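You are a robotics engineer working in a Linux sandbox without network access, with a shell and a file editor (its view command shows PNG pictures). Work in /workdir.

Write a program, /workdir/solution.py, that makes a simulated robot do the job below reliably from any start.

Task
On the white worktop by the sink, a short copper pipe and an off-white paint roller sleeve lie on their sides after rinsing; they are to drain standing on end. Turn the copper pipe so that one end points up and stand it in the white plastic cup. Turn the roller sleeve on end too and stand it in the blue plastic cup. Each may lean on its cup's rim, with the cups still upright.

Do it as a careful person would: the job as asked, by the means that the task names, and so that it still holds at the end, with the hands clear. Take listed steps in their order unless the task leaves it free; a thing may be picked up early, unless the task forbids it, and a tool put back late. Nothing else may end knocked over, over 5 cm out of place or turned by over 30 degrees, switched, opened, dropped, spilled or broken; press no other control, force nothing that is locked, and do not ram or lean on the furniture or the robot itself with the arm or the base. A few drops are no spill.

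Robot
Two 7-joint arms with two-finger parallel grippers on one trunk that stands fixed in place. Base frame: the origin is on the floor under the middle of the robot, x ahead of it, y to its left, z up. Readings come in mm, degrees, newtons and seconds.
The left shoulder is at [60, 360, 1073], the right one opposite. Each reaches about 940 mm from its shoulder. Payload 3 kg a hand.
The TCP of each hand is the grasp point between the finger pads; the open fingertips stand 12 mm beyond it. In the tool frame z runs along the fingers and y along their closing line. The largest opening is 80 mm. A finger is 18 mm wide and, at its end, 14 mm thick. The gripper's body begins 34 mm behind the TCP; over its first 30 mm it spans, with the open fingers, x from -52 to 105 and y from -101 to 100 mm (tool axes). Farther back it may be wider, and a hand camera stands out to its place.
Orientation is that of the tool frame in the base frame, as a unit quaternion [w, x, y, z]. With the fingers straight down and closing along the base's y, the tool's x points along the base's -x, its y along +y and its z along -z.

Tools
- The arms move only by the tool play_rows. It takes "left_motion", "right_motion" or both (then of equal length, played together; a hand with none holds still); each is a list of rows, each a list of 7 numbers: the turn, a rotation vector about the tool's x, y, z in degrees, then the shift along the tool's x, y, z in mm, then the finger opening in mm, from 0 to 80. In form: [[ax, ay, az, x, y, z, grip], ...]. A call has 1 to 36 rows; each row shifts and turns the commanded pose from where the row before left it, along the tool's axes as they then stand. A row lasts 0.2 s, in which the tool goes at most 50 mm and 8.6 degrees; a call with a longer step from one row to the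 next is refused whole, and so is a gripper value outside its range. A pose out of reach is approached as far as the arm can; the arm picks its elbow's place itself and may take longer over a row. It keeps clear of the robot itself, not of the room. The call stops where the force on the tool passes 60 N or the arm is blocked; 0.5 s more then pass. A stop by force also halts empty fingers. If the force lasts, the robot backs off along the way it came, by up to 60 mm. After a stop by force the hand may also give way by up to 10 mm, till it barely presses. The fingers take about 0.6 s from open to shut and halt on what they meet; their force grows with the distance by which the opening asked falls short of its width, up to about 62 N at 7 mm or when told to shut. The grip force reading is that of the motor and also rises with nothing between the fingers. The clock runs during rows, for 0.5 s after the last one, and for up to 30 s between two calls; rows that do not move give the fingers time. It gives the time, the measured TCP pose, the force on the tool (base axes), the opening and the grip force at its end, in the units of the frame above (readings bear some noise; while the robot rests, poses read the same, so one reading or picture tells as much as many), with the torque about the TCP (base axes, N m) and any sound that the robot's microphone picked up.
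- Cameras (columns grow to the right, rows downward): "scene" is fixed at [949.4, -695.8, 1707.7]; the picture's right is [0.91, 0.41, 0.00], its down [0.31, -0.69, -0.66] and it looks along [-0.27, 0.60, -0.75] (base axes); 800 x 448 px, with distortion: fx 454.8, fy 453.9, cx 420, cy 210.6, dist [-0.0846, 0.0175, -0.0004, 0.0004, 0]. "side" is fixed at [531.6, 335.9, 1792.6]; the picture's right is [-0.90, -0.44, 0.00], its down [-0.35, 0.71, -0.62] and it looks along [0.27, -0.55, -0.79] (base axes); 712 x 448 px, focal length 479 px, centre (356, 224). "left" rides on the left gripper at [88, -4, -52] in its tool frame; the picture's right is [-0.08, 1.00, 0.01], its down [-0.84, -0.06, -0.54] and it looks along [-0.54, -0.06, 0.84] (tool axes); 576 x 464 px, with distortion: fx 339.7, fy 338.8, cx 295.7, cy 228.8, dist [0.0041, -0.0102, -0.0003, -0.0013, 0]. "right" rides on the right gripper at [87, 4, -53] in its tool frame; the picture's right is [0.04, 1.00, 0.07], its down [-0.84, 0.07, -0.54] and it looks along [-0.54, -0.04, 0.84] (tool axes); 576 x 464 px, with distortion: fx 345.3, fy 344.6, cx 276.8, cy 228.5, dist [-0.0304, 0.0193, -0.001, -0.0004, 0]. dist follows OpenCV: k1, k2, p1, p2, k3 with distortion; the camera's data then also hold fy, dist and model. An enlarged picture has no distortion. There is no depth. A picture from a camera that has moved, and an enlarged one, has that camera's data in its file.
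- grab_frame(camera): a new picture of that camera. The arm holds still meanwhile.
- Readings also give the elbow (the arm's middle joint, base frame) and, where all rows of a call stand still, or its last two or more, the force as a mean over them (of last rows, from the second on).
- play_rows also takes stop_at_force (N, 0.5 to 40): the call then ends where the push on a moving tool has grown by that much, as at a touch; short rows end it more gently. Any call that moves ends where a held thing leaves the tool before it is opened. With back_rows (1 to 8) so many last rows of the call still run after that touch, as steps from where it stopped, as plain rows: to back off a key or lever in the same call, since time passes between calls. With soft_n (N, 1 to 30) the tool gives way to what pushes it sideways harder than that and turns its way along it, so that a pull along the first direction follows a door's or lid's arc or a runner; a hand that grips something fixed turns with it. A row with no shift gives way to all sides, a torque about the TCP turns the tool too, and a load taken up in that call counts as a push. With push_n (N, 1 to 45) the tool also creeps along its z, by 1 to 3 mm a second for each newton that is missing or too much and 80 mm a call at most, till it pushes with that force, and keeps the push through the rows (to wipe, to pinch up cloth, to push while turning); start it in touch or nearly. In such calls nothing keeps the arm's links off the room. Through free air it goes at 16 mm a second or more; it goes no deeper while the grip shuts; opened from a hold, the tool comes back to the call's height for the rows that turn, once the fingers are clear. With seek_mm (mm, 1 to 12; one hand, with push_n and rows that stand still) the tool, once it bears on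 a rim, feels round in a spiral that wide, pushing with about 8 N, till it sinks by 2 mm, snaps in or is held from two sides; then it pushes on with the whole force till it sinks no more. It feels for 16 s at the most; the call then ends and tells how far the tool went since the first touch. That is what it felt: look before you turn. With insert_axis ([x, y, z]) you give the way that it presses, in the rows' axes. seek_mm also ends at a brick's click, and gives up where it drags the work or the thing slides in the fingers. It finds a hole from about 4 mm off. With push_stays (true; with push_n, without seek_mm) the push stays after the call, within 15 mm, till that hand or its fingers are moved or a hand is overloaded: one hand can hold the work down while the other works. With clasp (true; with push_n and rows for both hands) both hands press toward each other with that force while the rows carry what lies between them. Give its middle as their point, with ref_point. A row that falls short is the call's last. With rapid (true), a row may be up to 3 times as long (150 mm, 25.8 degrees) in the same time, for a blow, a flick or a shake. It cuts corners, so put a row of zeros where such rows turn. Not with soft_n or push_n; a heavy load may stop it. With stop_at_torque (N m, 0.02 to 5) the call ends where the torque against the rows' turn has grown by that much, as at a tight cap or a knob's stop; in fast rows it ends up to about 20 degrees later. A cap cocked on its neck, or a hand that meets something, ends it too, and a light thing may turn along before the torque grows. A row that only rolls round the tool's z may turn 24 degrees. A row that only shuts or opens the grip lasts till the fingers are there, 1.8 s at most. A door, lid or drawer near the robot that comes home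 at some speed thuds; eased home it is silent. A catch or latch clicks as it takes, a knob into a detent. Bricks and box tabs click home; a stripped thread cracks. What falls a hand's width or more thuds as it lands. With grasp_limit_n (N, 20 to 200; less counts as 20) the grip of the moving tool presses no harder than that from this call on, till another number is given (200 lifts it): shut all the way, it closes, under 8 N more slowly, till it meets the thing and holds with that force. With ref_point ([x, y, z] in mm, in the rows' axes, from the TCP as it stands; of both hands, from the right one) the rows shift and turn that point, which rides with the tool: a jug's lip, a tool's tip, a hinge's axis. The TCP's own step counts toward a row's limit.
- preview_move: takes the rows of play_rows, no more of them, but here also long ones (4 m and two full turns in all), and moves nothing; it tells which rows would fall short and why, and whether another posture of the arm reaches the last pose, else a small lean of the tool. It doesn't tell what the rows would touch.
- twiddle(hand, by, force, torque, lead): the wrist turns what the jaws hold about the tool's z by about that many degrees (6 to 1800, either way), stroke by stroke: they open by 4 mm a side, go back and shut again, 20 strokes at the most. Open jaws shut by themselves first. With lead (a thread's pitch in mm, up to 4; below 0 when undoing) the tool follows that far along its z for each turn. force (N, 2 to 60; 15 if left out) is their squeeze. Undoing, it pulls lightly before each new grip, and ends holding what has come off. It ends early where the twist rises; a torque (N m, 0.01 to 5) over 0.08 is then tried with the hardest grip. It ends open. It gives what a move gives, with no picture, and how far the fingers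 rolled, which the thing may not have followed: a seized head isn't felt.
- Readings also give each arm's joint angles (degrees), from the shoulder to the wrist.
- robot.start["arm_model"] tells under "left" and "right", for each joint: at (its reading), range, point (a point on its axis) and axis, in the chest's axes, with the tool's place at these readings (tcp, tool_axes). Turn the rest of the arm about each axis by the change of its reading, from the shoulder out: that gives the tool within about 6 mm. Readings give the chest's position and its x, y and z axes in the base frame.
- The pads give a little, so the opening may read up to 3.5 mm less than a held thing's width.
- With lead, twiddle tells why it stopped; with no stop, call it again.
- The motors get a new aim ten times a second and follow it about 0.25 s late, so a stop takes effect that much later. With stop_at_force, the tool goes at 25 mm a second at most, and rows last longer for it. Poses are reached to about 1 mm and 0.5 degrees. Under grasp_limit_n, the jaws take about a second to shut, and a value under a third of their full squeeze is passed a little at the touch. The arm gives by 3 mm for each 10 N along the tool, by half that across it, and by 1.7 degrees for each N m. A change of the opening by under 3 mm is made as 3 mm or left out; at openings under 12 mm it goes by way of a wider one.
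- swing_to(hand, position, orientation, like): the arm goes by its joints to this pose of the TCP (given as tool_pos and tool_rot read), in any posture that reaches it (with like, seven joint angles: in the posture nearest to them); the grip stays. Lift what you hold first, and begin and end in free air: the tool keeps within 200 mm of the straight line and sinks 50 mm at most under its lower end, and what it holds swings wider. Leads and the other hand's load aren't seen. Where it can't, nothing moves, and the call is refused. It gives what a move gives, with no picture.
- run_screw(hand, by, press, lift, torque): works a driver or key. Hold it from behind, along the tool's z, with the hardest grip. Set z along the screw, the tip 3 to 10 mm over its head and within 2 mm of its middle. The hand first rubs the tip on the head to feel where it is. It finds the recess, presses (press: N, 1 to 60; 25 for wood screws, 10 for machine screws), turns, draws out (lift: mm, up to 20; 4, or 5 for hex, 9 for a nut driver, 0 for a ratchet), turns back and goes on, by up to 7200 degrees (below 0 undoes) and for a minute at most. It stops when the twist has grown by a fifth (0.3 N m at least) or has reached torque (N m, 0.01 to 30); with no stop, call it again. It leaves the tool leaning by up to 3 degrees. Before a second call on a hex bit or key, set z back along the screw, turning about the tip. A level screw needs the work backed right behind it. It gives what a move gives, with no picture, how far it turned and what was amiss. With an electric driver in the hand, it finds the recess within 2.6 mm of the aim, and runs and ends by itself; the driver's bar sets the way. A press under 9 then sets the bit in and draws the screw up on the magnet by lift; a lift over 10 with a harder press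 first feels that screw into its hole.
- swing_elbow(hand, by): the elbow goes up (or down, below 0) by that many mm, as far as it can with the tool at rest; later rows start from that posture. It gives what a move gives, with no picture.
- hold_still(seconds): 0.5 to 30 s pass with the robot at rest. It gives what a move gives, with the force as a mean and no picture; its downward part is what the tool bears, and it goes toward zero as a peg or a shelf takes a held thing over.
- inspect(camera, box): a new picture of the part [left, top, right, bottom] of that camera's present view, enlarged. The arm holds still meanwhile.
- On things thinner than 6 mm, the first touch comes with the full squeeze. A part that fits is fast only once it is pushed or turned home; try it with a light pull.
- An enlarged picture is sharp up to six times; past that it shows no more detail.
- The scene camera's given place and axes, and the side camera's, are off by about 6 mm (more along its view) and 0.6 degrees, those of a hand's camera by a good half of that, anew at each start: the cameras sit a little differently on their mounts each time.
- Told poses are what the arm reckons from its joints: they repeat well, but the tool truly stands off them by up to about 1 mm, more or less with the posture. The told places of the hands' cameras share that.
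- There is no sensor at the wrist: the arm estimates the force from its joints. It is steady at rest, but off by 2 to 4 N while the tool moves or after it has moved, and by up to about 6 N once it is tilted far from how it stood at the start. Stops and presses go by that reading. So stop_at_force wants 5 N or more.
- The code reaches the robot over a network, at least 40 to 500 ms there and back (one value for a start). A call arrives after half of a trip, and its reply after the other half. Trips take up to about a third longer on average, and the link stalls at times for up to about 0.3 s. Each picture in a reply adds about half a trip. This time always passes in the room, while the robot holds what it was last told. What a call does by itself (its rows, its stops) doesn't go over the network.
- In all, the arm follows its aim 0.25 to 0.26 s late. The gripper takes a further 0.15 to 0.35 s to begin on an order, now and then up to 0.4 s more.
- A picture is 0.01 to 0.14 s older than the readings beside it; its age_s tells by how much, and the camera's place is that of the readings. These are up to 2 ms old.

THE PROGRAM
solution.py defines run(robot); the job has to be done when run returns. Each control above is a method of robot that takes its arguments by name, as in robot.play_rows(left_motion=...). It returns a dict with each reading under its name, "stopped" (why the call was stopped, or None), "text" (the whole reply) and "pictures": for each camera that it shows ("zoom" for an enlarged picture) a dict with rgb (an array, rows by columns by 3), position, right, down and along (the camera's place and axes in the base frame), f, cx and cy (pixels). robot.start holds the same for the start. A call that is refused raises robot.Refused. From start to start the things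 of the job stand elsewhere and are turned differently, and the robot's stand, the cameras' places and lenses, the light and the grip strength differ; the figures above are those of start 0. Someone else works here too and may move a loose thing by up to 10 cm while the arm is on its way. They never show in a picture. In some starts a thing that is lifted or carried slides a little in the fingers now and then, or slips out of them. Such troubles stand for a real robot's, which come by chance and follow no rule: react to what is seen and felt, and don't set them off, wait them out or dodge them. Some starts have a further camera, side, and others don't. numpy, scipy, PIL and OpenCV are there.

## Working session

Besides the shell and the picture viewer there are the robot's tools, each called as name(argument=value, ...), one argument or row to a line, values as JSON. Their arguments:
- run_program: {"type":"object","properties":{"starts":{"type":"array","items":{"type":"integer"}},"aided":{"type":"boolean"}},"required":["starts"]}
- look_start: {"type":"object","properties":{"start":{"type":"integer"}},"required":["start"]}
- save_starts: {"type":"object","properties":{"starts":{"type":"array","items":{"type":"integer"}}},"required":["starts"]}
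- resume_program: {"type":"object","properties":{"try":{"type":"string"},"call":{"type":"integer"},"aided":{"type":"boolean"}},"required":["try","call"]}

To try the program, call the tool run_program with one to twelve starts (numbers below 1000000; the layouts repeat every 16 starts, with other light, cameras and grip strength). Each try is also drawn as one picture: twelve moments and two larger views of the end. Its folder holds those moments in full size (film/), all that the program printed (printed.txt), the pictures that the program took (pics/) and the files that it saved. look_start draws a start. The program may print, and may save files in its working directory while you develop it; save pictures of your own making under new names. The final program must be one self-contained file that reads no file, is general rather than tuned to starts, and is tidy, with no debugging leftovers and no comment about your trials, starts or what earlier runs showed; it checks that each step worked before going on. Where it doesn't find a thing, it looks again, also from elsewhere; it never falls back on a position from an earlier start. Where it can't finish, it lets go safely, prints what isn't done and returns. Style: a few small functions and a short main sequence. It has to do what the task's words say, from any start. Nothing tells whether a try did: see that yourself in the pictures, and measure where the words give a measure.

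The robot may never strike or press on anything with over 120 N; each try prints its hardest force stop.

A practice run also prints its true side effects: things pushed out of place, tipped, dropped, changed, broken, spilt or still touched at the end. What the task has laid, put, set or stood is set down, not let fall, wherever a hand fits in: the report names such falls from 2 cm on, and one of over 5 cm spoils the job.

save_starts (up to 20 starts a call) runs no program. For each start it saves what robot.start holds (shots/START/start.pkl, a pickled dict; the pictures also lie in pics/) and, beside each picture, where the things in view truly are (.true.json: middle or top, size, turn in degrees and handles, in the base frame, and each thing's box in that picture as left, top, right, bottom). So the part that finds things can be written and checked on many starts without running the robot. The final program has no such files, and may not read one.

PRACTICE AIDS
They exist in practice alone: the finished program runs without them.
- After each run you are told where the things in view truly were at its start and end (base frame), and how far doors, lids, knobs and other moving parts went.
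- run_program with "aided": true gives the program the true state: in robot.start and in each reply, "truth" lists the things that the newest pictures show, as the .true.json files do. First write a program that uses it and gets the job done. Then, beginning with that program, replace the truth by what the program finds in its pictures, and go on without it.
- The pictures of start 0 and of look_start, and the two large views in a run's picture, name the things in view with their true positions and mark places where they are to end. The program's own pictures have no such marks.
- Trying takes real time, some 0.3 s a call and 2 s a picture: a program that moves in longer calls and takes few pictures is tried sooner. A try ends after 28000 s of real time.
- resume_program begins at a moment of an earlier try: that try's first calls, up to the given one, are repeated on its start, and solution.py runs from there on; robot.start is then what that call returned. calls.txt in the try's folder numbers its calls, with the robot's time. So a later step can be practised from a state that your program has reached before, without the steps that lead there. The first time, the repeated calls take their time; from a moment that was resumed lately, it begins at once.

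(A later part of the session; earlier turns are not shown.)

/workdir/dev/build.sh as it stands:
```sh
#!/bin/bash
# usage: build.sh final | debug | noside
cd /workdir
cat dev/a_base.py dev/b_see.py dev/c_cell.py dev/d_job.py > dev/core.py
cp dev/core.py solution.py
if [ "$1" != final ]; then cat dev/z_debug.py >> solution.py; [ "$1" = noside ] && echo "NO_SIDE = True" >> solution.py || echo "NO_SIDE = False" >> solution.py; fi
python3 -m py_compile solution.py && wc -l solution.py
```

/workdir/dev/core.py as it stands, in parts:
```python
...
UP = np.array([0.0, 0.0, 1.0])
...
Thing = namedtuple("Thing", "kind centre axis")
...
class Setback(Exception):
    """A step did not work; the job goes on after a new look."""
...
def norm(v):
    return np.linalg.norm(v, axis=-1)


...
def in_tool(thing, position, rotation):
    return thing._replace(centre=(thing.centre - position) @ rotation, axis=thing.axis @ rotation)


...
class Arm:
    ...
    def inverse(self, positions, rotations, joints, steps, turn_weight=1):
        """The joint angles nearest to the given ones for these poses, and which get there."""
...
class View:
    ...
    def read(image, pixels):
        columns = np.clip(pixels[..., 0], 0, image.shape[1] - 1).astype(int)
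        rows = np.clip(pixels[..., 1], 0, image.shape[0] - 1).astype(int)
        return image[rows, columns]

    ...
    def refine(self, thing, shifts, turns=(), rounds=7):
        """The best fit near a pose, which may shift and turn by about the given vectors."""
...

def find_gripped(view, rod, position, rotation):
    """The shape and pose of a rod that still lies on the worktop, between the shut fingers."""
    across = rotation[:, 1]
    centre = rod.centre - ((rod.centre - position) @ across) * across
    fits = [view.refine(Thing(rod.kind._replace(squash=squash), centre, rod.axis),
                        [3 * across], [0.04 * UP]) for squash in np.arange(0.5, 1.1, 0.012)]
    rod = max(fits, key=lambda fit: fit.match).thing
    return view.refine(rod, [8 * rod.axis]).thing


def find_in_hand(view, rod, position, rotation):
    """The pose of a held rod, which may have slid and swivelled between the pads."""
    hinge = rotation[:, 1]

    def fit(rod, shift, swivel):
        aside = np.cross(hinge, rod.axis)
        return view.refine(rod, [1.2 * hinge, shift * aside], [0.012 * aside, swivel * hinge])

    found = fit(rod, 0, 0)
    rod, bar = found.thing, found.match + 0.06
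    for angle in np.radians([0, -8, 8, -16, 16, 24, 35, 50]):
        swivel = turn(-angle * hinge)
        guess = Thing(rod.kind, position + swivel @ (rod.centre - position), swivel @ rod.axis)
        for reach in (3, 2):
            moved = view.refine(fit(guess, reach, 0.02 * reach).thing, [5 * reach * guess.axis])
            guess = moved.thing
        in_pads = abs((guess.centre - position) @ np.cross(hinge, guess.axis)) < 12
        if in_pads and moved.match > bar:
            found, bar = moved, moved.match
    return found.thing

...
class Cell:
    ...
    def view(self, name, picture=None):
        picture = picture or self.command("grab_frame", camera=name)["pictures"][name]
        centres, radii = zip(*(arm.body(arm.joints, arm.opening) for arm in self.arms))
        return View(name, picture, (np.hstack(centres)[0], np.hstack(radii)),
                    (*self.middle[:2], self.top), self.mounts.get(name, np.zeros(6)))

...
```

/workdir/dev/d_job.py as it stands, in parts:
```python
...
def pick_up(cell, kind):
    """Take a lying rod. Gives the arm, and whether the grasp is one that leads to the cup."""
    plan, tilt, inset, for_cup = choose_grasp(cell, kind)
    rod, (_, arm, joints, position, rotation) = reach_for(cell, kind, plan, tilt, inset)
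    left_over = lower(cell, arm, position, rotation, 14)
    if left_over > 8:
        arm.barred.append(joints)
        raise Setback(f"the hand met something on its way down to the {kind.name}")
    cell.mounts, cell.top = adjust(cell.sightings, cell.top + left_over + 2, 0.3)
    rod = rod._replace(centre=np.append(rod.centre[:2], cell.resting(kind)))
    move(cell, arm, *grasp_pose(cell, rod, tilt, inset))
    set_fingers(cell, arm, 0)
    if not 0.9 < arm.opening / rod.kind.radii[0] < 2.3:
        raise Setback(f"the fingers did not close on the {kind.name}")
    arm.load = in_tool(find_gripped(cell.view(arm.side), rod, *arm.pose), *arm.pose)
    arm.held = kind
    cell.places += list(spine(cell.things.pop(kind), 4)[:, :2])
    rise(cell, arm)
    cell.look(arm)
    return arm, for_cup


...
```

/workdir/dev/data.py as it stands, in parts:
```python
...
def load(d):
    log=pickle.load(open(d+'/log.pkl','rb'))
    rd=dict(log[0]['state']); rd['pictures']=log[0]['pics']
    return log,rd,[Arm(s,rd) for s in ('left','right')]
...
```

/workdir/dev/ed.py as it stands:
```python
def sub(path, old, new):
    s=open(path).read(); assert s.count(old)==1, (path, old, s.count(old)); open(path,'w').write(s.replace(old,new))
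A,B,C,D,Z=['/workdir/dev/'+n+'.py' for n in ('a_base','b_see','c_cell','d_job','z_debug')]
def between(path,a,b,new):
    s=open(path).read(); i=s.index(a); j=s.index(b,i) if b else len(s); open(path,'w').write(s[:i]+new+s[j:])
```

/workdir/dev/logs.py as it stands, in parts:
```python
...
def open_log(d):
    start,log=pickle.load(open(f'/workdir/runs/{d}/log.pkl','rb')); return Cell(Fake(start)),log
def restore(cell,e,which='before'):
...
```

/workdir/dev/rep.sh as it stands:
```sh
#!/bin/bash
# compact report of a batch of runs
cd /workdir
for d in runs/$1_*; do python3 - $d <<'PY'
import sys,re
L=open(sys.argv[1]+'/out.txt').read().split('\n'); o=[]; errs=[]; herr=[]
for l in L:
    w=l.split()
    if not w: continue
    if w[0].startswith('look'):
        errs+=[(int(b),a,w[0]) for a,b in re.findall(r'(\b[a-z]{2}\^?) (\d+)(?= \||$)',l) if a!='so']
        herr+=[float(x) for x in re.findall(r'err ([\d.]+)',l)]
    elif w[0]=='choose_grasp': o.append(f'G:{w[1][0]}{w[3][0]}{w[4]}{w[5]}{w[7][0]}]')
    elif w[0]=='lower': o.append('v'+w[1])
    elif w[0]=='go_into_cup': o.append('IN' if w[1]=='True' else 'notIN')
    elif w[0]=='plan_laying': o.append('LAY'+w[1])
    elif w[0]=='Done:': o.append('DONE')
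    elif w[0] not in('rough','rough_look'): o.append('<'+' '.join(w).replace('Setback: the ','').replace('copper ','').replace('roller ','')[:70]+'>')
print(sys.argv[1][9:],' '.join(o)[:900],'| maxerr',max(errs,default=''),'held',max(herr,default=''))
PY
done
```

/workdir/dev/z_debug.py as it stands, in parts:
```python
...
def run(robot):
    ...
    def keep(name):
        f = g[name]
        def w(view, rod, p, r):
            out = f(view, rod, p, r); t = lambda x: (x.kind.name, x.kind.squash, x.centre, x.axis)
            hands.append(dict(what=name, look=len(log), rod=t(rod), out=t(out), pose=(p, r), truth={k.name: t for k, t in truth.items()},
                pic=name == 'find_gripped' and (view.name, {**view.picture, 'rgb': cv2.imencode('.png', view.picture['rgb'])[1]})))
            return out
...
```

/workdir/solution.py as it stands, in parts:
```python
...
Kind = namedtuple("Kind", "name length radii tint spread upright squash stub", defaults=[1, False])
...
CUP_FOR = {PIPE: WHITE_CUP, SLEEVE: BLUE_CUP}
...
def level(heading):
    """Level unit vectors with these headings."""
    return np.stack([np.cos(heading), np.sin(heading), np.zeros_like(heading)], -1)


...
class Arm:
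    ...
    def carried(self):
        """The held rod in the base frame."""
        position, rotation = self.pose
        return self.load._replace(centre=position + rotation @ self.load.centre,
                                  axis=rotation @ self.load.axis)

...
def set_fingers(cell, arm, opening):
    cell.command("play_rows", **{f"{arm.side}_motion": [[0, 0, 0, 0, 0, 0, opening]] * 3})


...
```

View /workdir/pics/a.png

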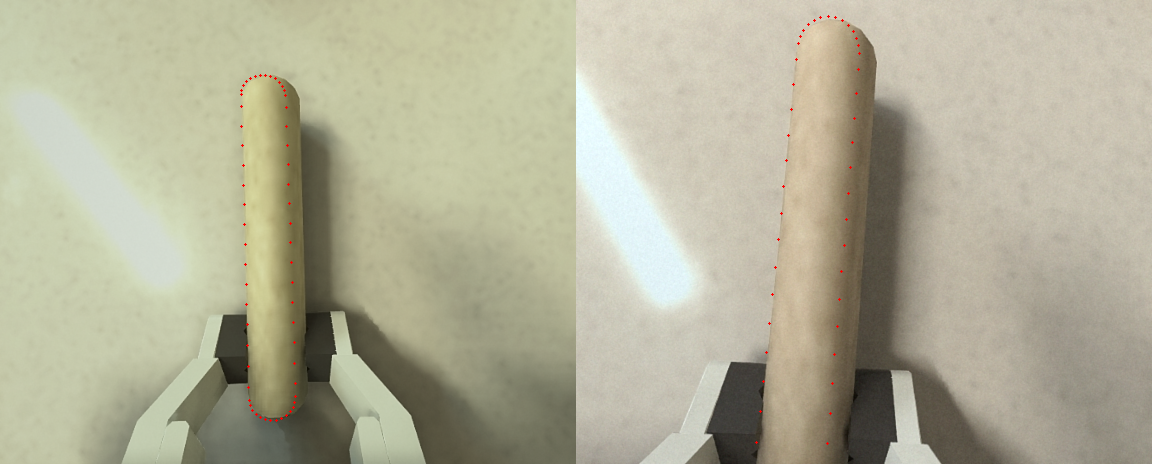

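```bash
cd /workdir && python3 - <<'EOF'
exec(open('/workdir/dev/ed.py').read())
between(B,'def find_gripped(','def find_in_hand','''def find_gripped(view, rod, position, rotation, opening):
    """The shape and pose of a rod that still lies on the worktop, between the shut fingers."""
    across = rotation[:, 1]
    centre = rod.centre - ((rod.centre - position) @ across) * across
    widths = opening + np.linspace(1.1, 1.9, 5)   # the pads give a little
    fits = [view.refine(Thing(rod.kind._replace(squash=squash), centre, rod.axis),
                        [3 * across], [0.04 * UP]) for squash in widths / sum(rod.kind.radii)]
    kind, centre, axis = max(fits, key=lambda fit: fit.match).thing
    fits = [view.refine(Thing(kind, centre + shift * axis, axis), [7 * axis])
            for shift in range(-70, 20, 14)]
    return max(fits, key=lambda fit: fit.match - 0.002 * norm(fit.thing.centre - centre)).thing


''')
sub(B,'guess.axis)) < 12','guess.axis)) < 10')
sub(D,'''    arm.load = in_tool(find_gripped(cell.view(arm.side), rod, *arm.pose), *arm.pose)
    arm.held = kind
''','''    gripped = find_gripped(cell.view(arm.side), rod, *arm.pose, arm.opening)
    if norm(gripped.centre - rod.centre) > 15:
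        raise Setback(f"the {kind.name} is not gripped at the intended place")
    arm.held, arm.load = kind, in_tool(gripped, *arm.pose)
''')
sub(D,'rotation, 14)\n    if left_over > 8:','rotation, 20)\n    if left_over > 11:')
sub(Z,'def w(view, rod, p, r):','def w(view, rod, p, r, *more):'); sub(Z,'f(view, rod, p, r);','f(view, rod, p, r, *more);')
EOF
cat > dev/t11.py <<'EOF'
exec(open('/workdir/dev/logs.py').read())
for d in sorted(glob.glob('/workdir/runs/0*/hands.pkl'))[int(sys.argv[1])::2]:
    d=d.split('/')[-2]; cell,log=open_log(d); H=pickle.load(open(f'/workdir/runs/{d}/hands.pkl','rb')); seen=set(); o=[]
    for h in H:
        i=h['look']
        if h['what']!='find_gripped' or not any(log[i]['loads']) or h['out'][0] in seen: continue
        seen.add(h['out'][0]); v=restore(cell,log[i]); a=[a for a in cell.arms if a.held][0]; k=cell.shapes[a.held]
        q,_=a.inverse(h['pose'][0][None],h['pose'][1][None],a.joints,30); cell.readings[a.side+'_joint angles']=np.degrees(q[0])
        w=cell.view(h['pic'][0],{**h['pic'][1],'rgb':cv2.imdecode(h['pic'][1]['rgb'],1)}); rod=Thing(k,*h['rod'][2:]); T=h['truth'][k.name]['centre']
        g=find_gripped(w,rod,*h['pose'],a.opening); g2=find_gripped(w,rod._replace(centre=rod.centre+50*rod.axis),*h['pose'],a.opening)
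        s='%s %.0f (%.0f):'%(k.name[0],norm(g.centre-T),norm(g2.centre-T)); L=in_tool(g,*h['pose'])
        for j in range(i,i+3):
            if not any(log[j]['loads']): break
            v=restore(cell,log[j]); a.load=L; r=find_in_hand(v[0],a.carried,*a.pose); L=in_tool(r,*a.pose); s+=' %.0f'%norm(r.centre-log[j]['truth'][k.name]['centre'])
        o.append(s)
    print(d,' | '.join(o),flush=True)
EOF
export OMP_NUM_THREADS=1; python3 dev/t11.py 0 > /tmp/o1 & python3 dev/t11.py 1 > /tmp/o2; wait; cat /tmp/o1 /tmp/o2
```

```text
014_start16 c 1 (1): 1 3 3 | r 2 (2): 2 2 2
014_start18 c 2 (2): 2 1 1 | r 0 (0): 2 3 3
014_start20 c 2 (2): 1 2 2 | r 2 (18): 1 1 1
014_start22 c 3 (3): 4 3 3 | r 2 (1): 2 4 3
015_start19 c 2 (2): 2 2 2 | r 1 (1): 1 2 2
015_start23 c 1 (1): 2 2 2 | r 2 (2): 2 2 1
015_start25 c 2 (2): 1 1 2 | r 1 (1): 1 1 1
015_start27 c 1 (1): 2 1 1 | r 1 (2): 1 1 1
017_start29 c 2 (2): 1 2 2 | r 1 (1): 2 1 1
017_start300005 c 2 (2): 1 2 2 | r 1 (1): 2 2 2
017_start32 c 1 (1): 1 1 1 | r 1 (1): 1 2 2
017_start35 c 1 (1): 2 4 3 | r 3 (3): 3 2 3
014_start17 c 1 (1): 1 2 2 | r 1 (1): 2 3 2
014_start19 
014_start21 c 1 (1): 1 1 2 | r 1 (1): 2 3 2
014_start23 c 2 (3): 2 3 2 | r 1 (2): 2 1 1
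015_start20 c 2 (30): 2 1 2 | r 1 (1): 1 1 0
015_start24 c 2 (2): 1 0 1 | r 3 (3): 2 3 3
015_start26 c 1 (1): 1 1 2 | r 1 (1): 1 2 1
015_start28 c 1 (1): 2 2 1 | r 3 (3): 3 2 2
017_start30 c 1 (30): 2 1 3 | r 1 (15): 1 2 1
017_start31 c 1 (1): 1 0 1 | r 2 (2): 1 1 1
017_start34 c 2 (30): 2 2 2 | r 2 (2): 2 3 2
017_start900011 c 1 (30): 1 1 1 | r 3 (3): 3 2 2
```

```bash
cd /workdir && cat > dev/fault_cup.py <<'EOF'
_put = put_in_cup; _once = set()
def put_in_cup(cell, arm):
    cup = CUP_FOR[arm.held]
    if cup not in _once:
        _once.add(cup); h = 1000 * cell.top % 6.283
        cell.things[cup] = cell.things[cup]._replace(centre=cell.things[cup].centre + (35 + 100 * cell.top % 60) * level(np.pi / 2 + h / 2)); print('FAULT cup %.0f mm %.0f deg' % (35 + 100 * cell.top % 60, 90 + np.degrees(h / 2)))
    return _put(cell, arm)
EOF
cat > dev/fault_drop.py <<'EOF'
_leg = swing_leg; _count = {}
def swing_leg(cell, arm, joints):
    _leg(cell, arm, joints)
    if arm.held:
        _count[arm.held] = _count.get(arm.held, 0) + 1
        if _count[arm.held] == 1:
            print('FAULT drop', arm.carried.centre, arm.carried.axis); held = arm.held; arm.held = None; set_fingers(cell, arm, 40); arm.held = held; set_fingers(cell, arm, 0)
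EOF
cat > dev/scale.py <<'EOF'
import re,sys
k=float(sys.argv[1]); s=open('/workdir/solution.py').read()
s=re.sub(r'= Kind\(("[a-z ]+"), (\d+), \(([\d.]+), ([\d.]+)\)',lambda m:f'= Kind({m[1]}, {k*float(m[2])}, ({k*float(m[3])}, {k*float(m[4])})',s)
open('/workdir/solution.py','w').write(s)
EOF
bash dev/build.sh noside; cat dev/fault_cup.py >> solution.py; python3 dev/scale.py 0.95; grep "= Kind" solution.py | head -2
```

```text
1074 solution.py
PIPE = Kind("copper pipe", 114.0, (12.35, 12.35), (0.44, 0.58), 0.30, False)
SLEEVE = Kind("roller sleeve", 95.0, (14.725, 14.725), (0.04, 0.14), 0.07, False)
```

run_program(
  starts=[19,36,40,44],
  aided=true,
)

```text
start 19: the program ran to its end; ended at 252 s after 168 calls; force stops 0; side effects: none; picture: runs/018_start19/film.png
truly, at the start (base frame, mm): copper ferrule pipe middle [388.0, -600.0, 914.0], turned 178.0 degrees; white mixing cup middle [569.0, -877.0, 936.0], turned -172.0 degrees; mini roller sleeve middle [648.0, -374.0, 917.0], turned 51.0 degrees; blue mixing cup middle [476.0, -695.0, 936.0], turned -109.0 degrees
truly, at the end (base frame, mm): copper ferrule pipe middle [575.0, -877.0, 965.0], turned -151.0 degrees; white mixing cup middle [573.0, -875.0, 936.0], turned -173.0 degrees; mini roller sleeve middle [478.0, -695.0, 955.0], turned -53.0 degrees; blue mixing cup middle [476.0, -694.0, 936.0], turned -109.0 degrees
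truly, parts that move: tap spout turns from 0 (shut) to 60 (open) degrees: 0 at the start, 0 to 0 on the way, 0 at the end; tap lever turns from 0 (shut) to 40 (open) degrees: -0 at the start, -0 to -0 on the way, -0 at the end; hide glue heater switch turns from 0 (shut) to 90 (open) degrees: 0 at the start, 0 to 0 on the way, 0 at the end; brush sink cupboard door turns from 0 (shut) to 94 (open) degrees: 0 at the start, 0 to 0 on the way, 0 at the end

start 36: the program ran to its end; ended at 280 s after 175 calls; force stops 0; side effects: none; picture: runs/018_start36/film.png
truly, at the start (base frame, mm): copper ferrule pipe middle [668.0, -174.0, 931.0], turned 113.0 degrees; white mixing cup middle [842.0, -255.0, 953.0], turned 61.0 degrees; mini roller sleeve middle [693.0, 14.0, 934.0], turned 102.0 degrees; blue mixing cup middle [847.0, -26.0, 953.0], turned 72.0 degrees; open soap paste tin middle [798.0, 176.0, 933.0], turned -150.0 degrees
truly, at the end (base frame, mm): copper ferrule pipe middle [854.0, -246.0, 982.0], turned 179.0 degrees; white mixing cup middle [853.0, -245.0, 953.0], turned 60.0 degrees; mini roller sleeve middle [849.0, -25.0, 972.0], turned -155.0 degrees; blue mixing cup middle [846.0, -25.0, 953.0], turned 72.0 degrees; green nest box roof middle [302.0, -800.0, 1125.0], turned to -0.0 degrees (shut 0.0, open 100.0); green nest box middle [302.0, -798.0, 1038.0], turned 174.0 degrees; copper hide glue kettle middle [647.0, 491.0, 898.0], turned 106.0 degrees; red nest box roof middle [123.0, -789.0, 1125.0], turned to -0.0 degrees (shut 0.0, open 100.0)
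truly, parts that move: green nest box roof turns from 0 (shut) to 100 (open) degrees: -0 at the start, -0 to -0 on the way, -0 at the end; red nest box roof turns from 0 (shut) to 100 (open) degrees: -0 at the start, -0 to -0 on the way, -0 at the end; brush sink cupboard door turns from 0 (shut) to 94 (open) degrees: 0 at the start, 0 to 0 on the way, 0 at the end; tap spout turns from 0 (shut) to 60 (open) degrees: 0 at the start, 0 to 0 on the way, 0 at the end; hide glue heater switch turns from 0 (shut) to 90 (open) degrees: 0 at the start, 0 to 0 on the way, 0 at the end

start 40: the program ran to its end; ended at 226 s after 128 calls; force stops 0; side effects: none; picture: runs/018_start40/film.png
truly, at the start (base frame, mm): copper ferrule pipe middle [722.0, -148.0, 923.0], turned 51.0 degrees; white mixing cup middle [708.0, 53.0, 945.0], turned -89.0 degrees; mini roller sleeve middle [650.0, 177.0, 926.0], turned 25.0 degrees; blue mixing cup middle [867.0, 74.0, 945.0], turned 75.0 degrees; open soap paste tin middle [775.0, 274.0, 925.0], turned -158.0 degrees
truly, at the end (base frame, mm): copper ferrule pipe middle [709.0, 54.0, 974.0], turned -101.0 degrees; white mixing cup middle [707.0, 52.0, 945.0], turned -89.0 degrees; mini roller sleeve middle [869.0, 73.0, 964.0], turned -126.0 degrees; blue mixing cup middle [868.0, 74.0, 945.0], turned 75.0 degrees; green nest box roof middle [369.0, -769.0, 1117.0], turned to -0.0 degrees (shut 0.0, open 100.0); green nest box middle [369.0, -766.0, 1030.0], turned -179.0 degrees; copper hide glue kettle middle [579.0, 547.0, 890.0], turned 112.0 degrees; red nest box roof middle [189.0, -777.0, 1117.0], turned to -0.0 degrees (shut 0.0, open 100.0); red nest box middle [189.0, -774.0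, 1030.0], turned 180.0 degrees; hide glue heater switch middle [703.0, 557.0, 888.0], turned to 0.0 degrees (shut 0.0, open 90.0); measuring jug middle [595.0, 737.0, 915.0], turned -73.0 degrees
truly, parts that move: green nest box roof turns from 0 (shut) to 100 (open) degrees: -0 at the start, -0 to -0 on the way, -0 at the end; red nest box roof turns from 0 (shut) to 100 (open) degrees: -0 at the start, -0 to -0 on the way, -0 at the end; hide glue heater switch turns from 0 (shut) to 90 (open) degrees: 0 at the start, 0 to 0 on the way, 0 at the end

start 44: the program ran to its end; ended at 214 s after 106 calls; force stops 0; side effects: none; picture: runs/018_start44/film.png
truly, at the start (base frame, mm): copper ferrule pipe middle [714.0, -113.0, 930.0], turned 31.0 degrees; white mixing cup middle [912.0, -185.0, 953.0], turned -2.0 degrees; mini roller sleeve middle [738.0, 88.0, 933.0], turned -85.0 degrees; blue mixing cup middle [883.0, -33.0, 953.0], turned -33.0 degrees
truly, at the end (base frame, mm): copper ferrule pipe middle [912.0, -184.0, 981.0], turned -119.0 degrees; white mixing cup middle [911.0, -185.0, 953.0], turned -2.0 degrees; mini roller sleeve middle [882.0, -36.0, 971.0], turned -117.0 degrees; blue mixing cup middle [883.0, -34.0, 953.0], turned -33.0 degrees; green nest box roof middle [417.0, -801.0, 1124.0], turned to -0.0 degrees (shut 0.0, open 100.0); red toy tipper lorry rear axle middle [445.0, -802.0, 1297.0], turned to -0.0 degrees (shut 0.0, open 360.0); red toy tipper lorry tipping bed middle [426.0, -803.0, 1317.0], turned to -0.0 degrees (shut 0.0, open 50.0); red toy tipper lorry front axle middle [349.0, -806.0, 1297.0], turned to -0.0 degrees (shut 0.0, open 360.0); red toy tipper lorry middle [397.0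, -804.0, 1320.0], turned -178.0 degrees; green nest box middle [417.0, -798.0, 1037.0], turned -179.0 degrees; red nest box roof middle [238.0, -809.0, 1124.0], turned to -0.0 degrees (shut 0.0, open 100.0); copper hide glue kettle middle [630.0, 513.0, 898.0], turned 115.0 degrees; measuring jug middle [616.0, 683.0, 922.0], turned -108.0 degrees; red nest box middle [238.0, -806.0, 1037.0], turned 180.0 degrees
truly, parts that move: green nest box roof turns from 0 (shut) to 100 (open) degrees: -0 at the start, -0 to -0 on the way, -0 at the end; red nest box roof turns from 0 (shut) to 100 (open) degrees: -0 at the start, -0 to -0 on the way, -0 at the end; blue toy tipper lorry rear axle turns from 0 (shut) to 360 (open) degrees: -0 at the start, -0 to -0 on the way, -0 at the end; blue toy tipper lorry front axle turns from 0 (shut) to 360 (open) degrees: -0 at the start, -0 to -0 on the way, -0 at the end; brush sink cupboard door turns from 0 (shut) to 94 (open) degrees: 0 at the start, 0 to 0 on the way, 0 at the end; tap spout turns from 0 (shut) to 60 (open) degrees: 0 at the start, 0 to 0 on the way, 0 at the end; tap lever turns from 0 (shut) to 40 (open) degrees: -0 at the start, -0 to -0 on the way, -0 at the end; red toy tipper lorry rear axle turns from 0 (shut) to 360 (open) degrees: -0 at the start, -0 to -0 on the way, -0 at the end
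```

```bash
cd /workdir && n=$(ls runs | tail -1 | cut -c1-3); bash dev/rep.sh $n; for d in runs/${n}_*; do grep rough_look $d/out.txt | tail -1; done
```

```text
start19 G:cr8[40,T] v-4.9 <FAULT cup 39 mm 225 deg> notIN notIN notIN LAY44 v0.6 G:cr28[40,T] v-1.6 v0.7 IN G:rr25[40,T] v-2.3 <FAULT cup 49 mm 188 deg> notIN v0.5 IN DONE DONE <cpu 89> | maxerr (5, 'wh', 'look24') held 3.2
start36 G:cr23[30,T] v-3.2 <FAULT cup 37 mm 228 deg> notIN notIN notIN LAY46 v-0.6 G:cr25[40,T] v-2.4 v0.2 IN G:rl28[35,T] v-2.1 <FAULT cup 48 mm 147 deg> notIN v1.2 IN DONE DONE <cpu 99> | maxerr (4, 'ro', 'look15') held 4.1
start40 G:cr25[40,T] <pipe no longer lies where it did> G:cr26[40,T] v-3.3 <FAULT cup 69 mm 116 deg> notIN v-0.1 IN G:rl24[40,T] v-3.1 <FAULT cup 80 mm 146 deg> notIN v1.9 IN DONE DONE <cpu 87> | maxerr (4, 'ro', 'look13') held 4.5
start44 G:cr25[40,T] v-2.3 <FAULT cup 68 mm 259 deg> notIN v1.2 IN G:rl27[35,T] v-2.3 <FAULT cup 37 mm 181 deg> notIN v1.3 IN DONE DONE <cpu 83> | maxerr (3, 'wh', 'look8') held 2.3
  rough_look top 4.3 [1.05, 1.08, 1.05, 1.05, 1.07] (20s)
  rough_look top 1.8 [1.05, 1.08, 1.07, 1.07, 1.07] (29s)
  rough_look top 1.9 [1.07, 1.08, 1.07, 1.07, 1.08] (31s)
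  rough_look top 1.0 [1.04, 1.08, 1.07, 1.05, 1.05] (37s)
```

```bash
cd /workdir && ls && ls runs | tail -8 && cat dev/build.sh && wc -l dev/*.py
```

```text
__pycache__
dev
pics
runs
shots
solution.py
start0
017_start32
017_start34
017_start35
017_start900011
018_start19
018_start36
018_start40
018_start44
#!/bin/bash
# usage: build.sh final | debug | noside
cd /workdir
cat dev/a_base.py dev/b_see.py dev/c_cell.py dev/d_job.py > dev/core.py
cp dev/core.py solution.py
if [ "$1" != final ]; then cat dev/z_debug.py >> solution.py; [ "$1" = noside ] && echo "NO_SIDE = True" >> solution.py || echo "NO_SIDE = False" >> solution.py; fi
python3 -m py_compile solution.py && wc -l solution.py
   184 dev/a_base.py
   118 dev/aided0.py
   256 dev/b_see.py
   273 dev/c_cell.py
  1000 dev/core.py
   287 dev/d_job.py
    26 dev/data.py
     5 dev/ed.py
     7 dev/fault_cup.py
     7 dev/fault_drop.py
    17 dev/holds.py
    50 dev/kin0.py
    34 dev/logs.py
   131 dev/plan0.py
     4 dev/scale.py
     9 dev/sheet.py
     7 dev/show.py
    15 dev/t1.py
    12 dev/t10.py
    16 dev/t11.py
    18 dev/t2.py
    26 dev/t3.py
     8 dev/t4.py
    31 dev/t5.py
    22 dev/t6.py
    26 dev/t7.py
    17 dev/t8.py
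    42 dev/t9.py
    73 dev/z_debug.py
  2721 total
```

```bash
cd /workdir && cat dev/a_base.py dev/b_see.py
```

```text
"""Stand the copper pipe in the white cup and the roller sleeve in the blue cup.

Each rod is pinched near one end by a tilted hand, turned upright, lowered until it
touches its cup's floor and let go. Things are found by fitting their outlines and
tints to the pictures of several cameras. Lengths are in mm, in the base frame.
"""
from collections import namedtuple
from copy import copy
from itertools import cycle

import cv2
import numpy as np
from scipy.spatial import Delaunay
from scipy.spatial.transform import Rotation

UP = np.array([0.0, 0.0, 1.0])

# A kind of thing is a cut cone. Its tint is (red over green, yellow over blue) as
# compared with the worktop; squash is the share of its width that is left in a grip;
# a stub is the upper part of a longer thing, and so shows no edge at its lower end.
Kind = namedtuple("Kind", "name length radii tint spread upright squash stub", defaults=[1, False])
Thing = namedtuple("Thing", "kind centre axis")
PIPE = Kind("copper pipe", 120, (13, 13), (0.44, 0.58), 0.30, False)
SLEEVE = Kind("roller sleeve", 100, (15.5, 15.5), (0.04, 0.14), 0.07, False)
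WHITE_CUP = Kind("white cup", 70, (27, 35.5), (0.0, 0.03), 0.08, True)
BLUE_CUP = Kind("blue cup", 70, (27, 35.5), (-0.21, -0.34), 0.16, True)
TIN = Kind("soap tin", 30, (40, 40), (-0.02, 0.09), 0.08, True)
KINDS = (BLUE_CUP, TIN, WHITE_CUP, PIPE, SLEEVE)
CUP_FOR = {PIPE: WHITE_CUP, SLEEVE: BLUE_CUP}

WORK_GUESSES = np.array([(780, 0, 0), (550, -550, 0), (550, 550, 0)])   # ahead, right, left
USUAL_WORKTOP = 900   # only to aim the cameras, until the height is measured
WORK_RADIUS = 440     # round the middle of the work; what lies beyond is unknown
CUP_FLOOR = 4         # thickness of a cup's floor
OPENING = 52          # of the fingers, to take or leave a rod
HOVER = 110           # height from which the hand goes straight down
TRIES = 10


class Setback(Exception):
    """A step did not work; the job goes on after a new look."""


# ---------------------------------------------------------------- geometry

def norm(v):
    return np.linalg.norm(v, axis=-1)


def unit(v):
    return v / (norm(v)[..., None] + 1e-9)


def turn(vector):
    return Rotation.from_rotvec(vector).as_matrix()


def level(heading):
    """Level unit vectors with these headings."""
    return np.stack([np.cos(heading), np.sin(heading), np.zeros_like(heading)], -1)


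def disc(centre, radius, step, height):
    """A level grid of points round a centre."""
    x, y = np.mgrid[-radius:radius + 1:step, -radius:radius + 1:step].reshape(2, -1)
    points = np.stack([x + centre[0], y + centre[1], np.full(len(x), height)], 1)
    return points[np.hypot(x, y) <= radius]


def spine(thing, count=7):
    """Points along a thing's axis, from end to end."""
    return thing.centre + np.linspace(-0.5, 0.5, count)[:, None] * thing.kind.length * thing.axis


def in_tool(thing, position, rotation):
    return thing._replace(centre=(thing.centre - position) @ rotation, axis=thing.axis @ rotation)


def rest_height(kind):
    """Height of a thing's middle over the worktop."""
    return kind.length / 2 if kind.upright else kind.radii[0]


def block(low, high, radius):
    """Balls (x, y, z, radius) that fill a box."""
    xs, ys, zs = (np.linspace(a + radius, b - radius, int((b - a) / (1.7 * radius)) + 1)
                  for a, b in zip(low, high))
    return [(x, y, z, radius + 1) for x in xs for y in ys for z in zs]


# ---------------------------------------------------------------- the arm's model

class Arm:
    """Kinematics and shape of one arm, and what its hand holds."""

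    def __init__(self, side, readings):
        self.side, self.readings = side, readings
        self.mirror = 1 if side == "right" else -1
        model = readings["arm_model"][side]
        chest, origin = np.array(readings["chest axes"]), np.array(readings["chest position"])
        self.zero = np.radians(model["at"])
        self.low, self.high = np.radians(model["range"]).T
        self.points = model["point"] @ chest + origin
        self.axes = unit(model["axis"] @ chest)
        self.tcp = model["tcp"] @ chest + origin
        self.tool = Rotation.from_matrix((model["tool_axes"] @ chest).T).as_matrix()
        self.shoulder = self.points[0]
        camera, (position, rotation) = readings["pictures"][side], self.pose
        self.camera = (camera["position"] - 16 * camera["along"] - position) @ rotation
        self.held = None     # the kind of rod in the hand
        self.load = None     # its shape and pose there, in the tool frame
        self.barred = []     # postures that met with a refusal or an obstacle

    @property
    def pose(self):
        quaternion = np.roll(self.readings[f"{self.side}_tool_rot"], -1)
        return (np.array(self.readings[f"{self.side}_tool_pos"]),
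                Rotation.from_quat(quaternion).as_matrix())

    @property
    def joints(self):
        return np.radians(self.readings[f"{self.side}_joint angles"])

    @property
    def opening(self):
        return self.readings[f"{self.side}_gripper_width"]

    @property
    def carried(self):
        """The held rod in the base frame."""
        position, rotation = self.pose
        return self.load._replace(centre=position + rotation @ self.load.centre,
                                  axis=rotation @ self.load.axis)

    def heading(self, point):
        way = point - self.shoulder
        return np.arctan2(way[..., 1], way[..., 0])

    def forward(self, joints):
        """Tool positions and rotations, joint places and axes, for rows of joint angles."""
        joints = np.atleast_2d(joints)
        rotation, shift = np.tile(np.eye(3), (len(joints), 1, 1)), 0
        points, axes = [], []
        for point, axis, angle in zip(self.points, self.axes, (joints - self.zero).T):
            points.append(rotation @ point + shift)
            axes.append(rotation @ axis)
            rotation = rotation @ turn(angle[:, None] * axis)
            shift = points[-1] - rotation @ point
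        return (rotation @ self.tcp + shift, rotation @ self.tool,
                np.stack(points, 1), np.stack(axes, 1))

    def inverse(self, positions, rotations, joints, steps, turn_weight=1):
        """The joint angles nearest to the given ones for these poses, and which get there."""
        for _ in range(steps):
            tcp, tool, points, axes = self.forward(joints)
            twist = Rotation.from_matrix(rotations @ tool.swapaxes(1, 2)).as_rotvec()
            miss = np.hstack([(positions - tcp) / 300, turn_weight * twist])
            effect = np.dstack([np.cross(axes, tcp[:, None] - points) / 300, turn_weight * axes])
            damping = (1e-4 + 0.02 * norm(miss) ** 2)[:, None, None] * np.eye(6)
            pull = np.linalg.solve(effect.swapaxes(1, 2) @ effect + damping, miss[..., None])
            joints = np.clip(joints + (effect @ pull)[..., 0], self.low + 0.05, self.high - 0.05)
        return joints, norm(miss) < 2e-3

    def body(self, joints, opening, load=None):
        """Centres and radii of balls that cover arm and load; the fingers' six come first."""
        hand = [(0, sign * (opening / 2 + y), z, radius) for sign in (-1, 1)
                for y, z, radius in ((7, 1, 13), (14, -14, 13), (17, -30, 15))]
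        hand += block((-20, -102, -112), (20, 102, -37), 11)
        hand += block((-52, -16, -86), (-20, 16, -49), 8)
        hand += [(*self.camera, 21), (60, 0, -82, 12), (0, -70, -135, 35), (0, 70, -135, 35)]
        hand += [(0, 0, z, 50) for z in (-140, -180, -220, -255)]
        if load:
            hand += [(*point, load.kind.radii[0] + 2) for point in spine(load, 9)[1:-1]]
        hand = np.array(hand)
        tcp, tool, points, axes = self.forward(joints)
        elbow, wrist = points[:, 3], points[:, 4]
        links = [(elbow + aside * axes[:, 3], 75) for aside in (-45, 45)]
        links += [(wrist + self.mirror * (aside * axes[:, 5] - back * axes[:, 4]), radius)
                  for back, aside, radius in ((330, 0, 72), (260, 0, 70), (200, 25, 62),
                                              (130, 70, 50), (70, 80, 52), (0, 65, 62), (0, 0, 62))]
        centres = [tcp[:, None] + hand[:, :3] @ tool.swapaxes(1, 2)]
        centres += [centre[:, None] for centre, _ in links]
        return np.concatenate(centres, 1), np.append(hand[:, 3], [radius for _, radius in links])


# ---------------------------------------------------------------- seeing

Fit = namedtuple("Fit", "view thing match seen")
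GOOD_MATCH = 0.32    # enough to tell where a thing is
FAINT_MATCH = 0.17   # enough to tell that it is still there


class View:
    """One picture, with its edges, its tints and the parts that the robot hides."""

    def __init__(self, name, picture, balls, worktop, mount_error):
        self.name, self.picture = name, picture
        axes = np.array([picture["right"], picture["down"], picture["along"]])
        self.eye = picture["position"] + mount_error[:3] @ axes
        self.axes = turn(mount_error[3:]).T @ axes
        red, green, blue = np.log(picture["rgb"].astype(np.float32) + 10).transpose(2, 0, 1)
        light = cv2.GaussianBlur((red + green + blue) / 3, (0, 0), 0.7)
        tint = np.dstack([red - green, (red + green) / 2 - blue])
        self.tint = cv2.GaussianBlur(tint, (0, 0), 1.2)
        self.edges = self.edge_field(np.dstack([light, 2.5 * self.tint]))
        self.free = self.unhidden(light.shape, *balls)
        self.balance(worktop)

    def balance(self, worktop):
        """Take the tint round this point of the worktop as neutral."""
        pixels = self.project(disc(worktop, 240, 12, worktop[2]))
        samples = self.read(self.tint, pixels)[self.read(self.free, pixels) > 0]
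        self.tint -= np.median(samples if len(samples) > 20 else self.tint.reshape(-1, 2), 0)

    @staticmethod
    def edge_field(image):
        """Per pixel, a complex number: an edge's sharpness, and twice its direction."""
        slope = cv2.Scharr(image, -1, 0, 1) - 1j * cv2.Scharr(image, -1, 1, 0)
        power = (abs(slope) ** 2).sum(2)
        usual = 0.7 * cv2.GaussianBlur(power, (0, 0), 4) + 2 * np.median(power) + 0.01
        return (slope ** 2).sum(2) / (power + usual)

    def unhidden(self, shape, centres, radii):
        free = np.zeros(shape, np.uint8)
        free[2:-2, 2:-2] = 1
        depths, distances = (centres - self.eye) @ self.axes[2], norm(centres - self.eye)
        for pixel, radius, depth, distance in zip(self.project(centres), radii, depths, distances):
            if depth > max(radius, 0.5 * distance):
                size = int(self.picture["f"] * radius / depth)
                cv2.circle(free, pixel.astype(int).tolist(), size, 0, -1)
        return free

    def without(self, things):
        """This view with the given things blanked out."""
        view = copy(self)
        view.free = self.free.copy()
        for kind, centre, axis in things:
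            if unit(centre - self.eye) @ self.axes[2] > 0.5:
                outline = self.outline(kind, centre[None], axis[None])[0][0]
                hull = cv2.convexHull(np.clip(outline, -5000, 5000).astype(np.int32))
                cv2.fillConvexPoly(view.free, hull, 0)
                cv2.polylines(view.free, [hull], True, 0, 3)
        return view

    def project(self, points):
        camera = self.picture
        x, y, depth = np.moveaxis((points - self.eye) @ self.axes.T, -1, 0)
        x, y = x / np.maximum(depth, 1), y / np.maximum(depth, 1)
        k1, k2 = camera.get("dist", (0, 0))[:2]
        square = np.minimum(x * x + y * y, 1.6)
        bend = 1 + k1 * square + k2 * square ** 2
        return np.stack([camera["f"] * x * bend + camera["cx"],
                         camera.get("fy", camera["f"]) * y * bend + camera["cy"]], -1)

    @staticmethod
    def read(image, pixels):
        columns = np.clip(pixels[..., 0], 0, image.shape[1] - 1).astype(int)
        rows = np.clip(pixels[..., 1], 0, image.shape[0] - 1).astype(int)
        return image[rows, columns]

    def likeness(self, kind, pixels):
        """How well the tint at these pixels suits a kind of thing, from 0 to 1."""
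        miss = (self.read(self.tint, pixels) - kind.tint) * (1.5, 1) / kind.spread
        return 1 / (1 + 0.3 * (miss ** 2).sum(-1) ** 2)

    def outline(self, kind, centres, axes):
        """Middles and vectors, in pixels, of short strokes along the outline at each pose."""
        along = ((self.eye - centres) * axes).sum(1)
        front = self.eye - centres - along[:, None] * axes
        girth = np.mean(kind.radii) + np.diff(kind.radii) * along / kind.length
        limb = np.arccos(np.clip(girth / norm(front), -1, 1))[:, None]
        frames = np.stack([unit(front), kind.squash * np.cross(axes, unit(front)), axes], 1)

        def curve(angles, ends):
            angles, ends = np.broadcast_arrays(angles, ends)
            radius = np.interp(ends, (-1, 1), kind.radii)
            points = [radius * np.cos(angles), radius * np.sin(angles), ends * kind.length / 2]
            return self.project(centres[:, None] + np.stack(points, -1) @ frames)

        curves = []
        for sign in (-1, 1):
            arc = np.where(sign * along[:, None] > kind.length / 2, np.pi, limb)
            if sign > 0 or not kind.stub:
                curves.append(curve(arc * np.linspace(-1, 1, 31 if kind.upright else 15), sign))
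            curves.append(curve(sign * limb, (limb > 0) * np.linspace(-1, 1, int(kind.length / 6))))
        return (np.concatenate([(c[:, 1:] + c[:, :-1]) / 2 for c in curves], 1),
                np.concatenate([np.diff(c, axis=1) for c in curves], 1))

    def match(self, kind, centres, axes):
        """How well a thing at each pose suits the picture, and what share of it is in view."""
        middles, strokes = self.outline(kind, centres, axes)
        strokes = strokes[..., 0] + 1j * strokes[..., 1]
        lengths = abs(strokes) + 1e-9
        weights = self.read(self.free, middles) * lengths / lengths.sum(1, keepdims=True)
        seen = weights.sum(1)
        edges = (self.read(self.edges, middles) * (strokes / lengths).conj() ** 2).real
        inside = 0.7 * middles + 0.3 * self.project(centres)[:, None]
        tint = (weights * self.likeness(kind, inside)).sum(1) / (seen + 1e-9)
        return tint * (weights * edges).sum(1) / (0.8 * seen + 0.2), seen

    def refine(self, thing, shifts, turns=(), rounds=7):
        """The best fit near a pose, which may shift and turn by about the given vectors."""
        chance = np.random.default_rng(0)
        for reach in 0.6 ** np.arange(rounds):
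            steps = reach * chance.uniform(-1, 1, (60 * (len(shifts) + len(turns)), 6))
            steps[0] = 0
            centres = thing.centre + steps[:, :len(shifts)] @ np.array(shifts)
            axes = turn(steps[:, 3:3 + len(turns)] @ np.reshape(turns, (-1, 3))) @ thing.axis
            match, seen = self.match(thing.kind, centres, axes)
            best = match.argmax()
            thing = Thing(thing.kind, centres[best], axes[best])
        return Fit(self, thing, match[best], seen[best])

    def guesses(self, kind, places):
        """The three most promising poses of a thing that rests at one of these places."""
        pixels = self.project(places)
        likeness = self.likeness(kind, pixels) * self.read(self.free, pixels)
        axes = UP[None] if kind.upright else level(np.radians(np.arange(0, 180, 7.5)))
        centres = np.repeat(places[likeness > 0.5], len(axes), 0)
        axes = np.resize(axes, centres.shape)
        match = np.zeros(len(centres))
        for first in range(0, len(centres), 1000):
            part = slice(first, first + 1000)
            match[part] = self.match(kind, centres[part], axes[part])[0]
        found = []
        while len(found) < 3 and match.max(initial=0) > 0.1:
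            best = match.argmax()
            found.append(Thing(kind, centres[best], axes[best]))
            match[norm(centres - centres[best]) < 15] = 0
        return found


def settle(views, thing, slack):
    """Each view's own fit of a thing that rests on the worktop."""
    turns = [] if thing.axis[2] > 0.5 else [0.1 * UP]
    return [view.refine(thing, slack * np.eye(3)[:2], turns) for view in views]


def support(fits, match=GOOD_MATCH):
    """Above zero where the views agree that the thing is there."""
    return sum(fit.seen * (fit.match - match) for fit in fits)


def merge(fits):
    """One pose from the fits of several views: the nearest to their lines of sight."""
    lines = np.array([fit.thing.centre - fit.view.eye for fit in fits])
    weights = np.array([max(support([fit]), 0) for fit in fits]) / (3 + 0.004 * norm(lines)) ** 2
    clearest = fits[weights.argmax()].thing
    matrix, side = np.zeros((3, 3)), np.zeros(3)
    for fit, line, weight in zip(fits, unit(lines), weights):
        across = weight * (np.eye(3) - np.outer(line, line))
        matrix, side = matrix + across, side + across @ (fit.thing.centre - clearest.centre)
    shift = np.linalg.solve(matrix[:2, :2], side[:2])
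    return clearest._replace(centre=clearest.centre + [*shift, 0])


def find(views, kind, places, slack):
    """The fits of the best supported pose of a thing among these places."""
    guesses = [guess for view in views for guess in view.guesses(kind, places)]
    return max((settle(views, guess, slack) for guess in guesses), key=support, default=[])


def resize(fits):
    """The same fits, with the thing's size changed by as many percent as suit the views."""
    def scaled(fit, scale):
        kind = fit.thing.kind
        kind = kind._replace(length=scale * kind.length, radii=scale * np.array(kind.radii))
        return fit.view.refine(fit.thing._replace(kind=kind), 3 * np.eye(3)[:2], rounds=4)

    scales = np.linspace(0.92, 1.08, 13)
    return max(([scaled(fit, scale) for fit in fits] for scale in scales), key=support)


def find_in_cup(views, kind, cup):
    """The fits of a rod's upper end that stands out of the cup; none if it isn't there."""
    stub = kind._replace(length=kind.length + CUP_FLOOR - cup.kind.length, stub=True)
    floor = cup.centre - (cup.kind.length / 2 - CUP_FLOOR) * UP
    axes = unit(disc((0, 0), 45, 15, 100))
    feet = floor - 20 * axes * (1, 1, 0)
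    guesses = [Thing(stub, foot + (kind.length - stub.length / 2) * axis, axis)
               for foot, axis in zip(feet, axes)]
    fits = max((settle(views, guess, 7) for guess in guesses), key=support)
    return fits if support(fits, FAINT_MATCH) > 0.1 else []


def adjust(sightings, top, top_doubt):
    """Mount errors of the cameras, and the worktop's height, at which the views agree best."""
    names = sorted({fit.view.name for fits in sightings for fit in fits})
    doubts = [np.array([4, 4, 7, 0.01, 0.01, 0.01]) * (0.6 if name in ("left", "right") else 1)
              for name in names] + [[100, 100]] * len(sightings) + [[top_doubt]]
    rows = [np.diag(1 / np.concatenate(doubts))]
    sides = [np.zeros(len(rows[0]))]
    for number, fits in enumerate(sightings):
        guess = np.append(fits[0].thing.centre[:2], top + rest_height(fits[0].thing.kind))
        for fit in fits:
            line, axes = fit.thing.centre - fit.view.eye, fit.view.axes
            mount, place = 6 * names.index(fit.view.name), 6 * len(names) + 2 * number
            effect = np.zeros((3, len(rows[0])))
            effect[:, mount:mount + 6] = -np.vstack([axes, np.cross(axes, line)]).T
            effect[:, [place, place + 1, -1]] = np.eye(3)
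            across = 3 * max(support([fit]), 0) * (np.eye(3) - np.outer(unit(line), unit(line)))
            rows.append(across @ effect)
            sides.append(across @ (fit.thing.centre - guess))
    solution = np.linalg.lstsq(np.vstack(rows), np.concatenate(sides), rcond=None)[0]
    return {name: solution[6 * i:6 * i + 6] for i, name in enumerate(names)}, top + solution[-1]


def find_gripped(view, rod, position, rotation, opening):
    """The shape and pose of a rod that still lies on the worktop, between the shut fingers."""
    across = rotation[:, 1]
    centre = rod.centre - ((rod.centre - position) @ across) * across
    widths = opening + np.linspace(1.1, 1.9, 5)   # the pads give a little
    fits = [view.refine(Thing(rod.kind._replace(squash=squash), centre, rod.axis),
                        [3 * across], [0.04 * UP]) for squash in widths / sum(rod.kind.radii)]
    kind, centre, axis = max(fits, key=lambda fit: fit.match).thing
    fits = [view.refine(Thing(kind, centre + shift * axis, axis), [7 * axis])
            for shift in range(-70, 20, 14)]
    return max(fits, key=lambda fit: fit.match - 0.002 * norm(fit.thing.centre - centre)).thing


def find_in_hand(view, rod, position, rotation):
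    """The pose of a held rod, which may have slid and swivelled between the pads."""
    hinge = rotation[:, 1]

    def fit(rod, shift, swivel):
        aside = np.cross(hinge, rod.axis)
        return view.refine(rod, [1.2 * hinge, shift * aside], [0.012 * aside, swivel * hinge])

    found = fit(rod, 0, 0)
    rod, bar = found.thing, found.match + 0.06
    for angle in np.radians([0, -8, 8, -16, 16, 24, 35, 50]):
        swivel = turn(-angle * hinge)
        guess = Thing(rod.kind, position + swivel @ (rod.centre - position), swivel @ rod.axis)
        for reach in (3, 2):
            moved = view.refine(fit(guess, reach, 0.02 * reach).thing, [5 * reach * guess.axis])
            guess = moved.thing
        in_pads = abs((guess.centre - position) @ np.cross(hinge, guess.axis)) < 10
        if in_pads and moved.match > bar:
            found, bar = moved, moved.match
    return found.thing
```

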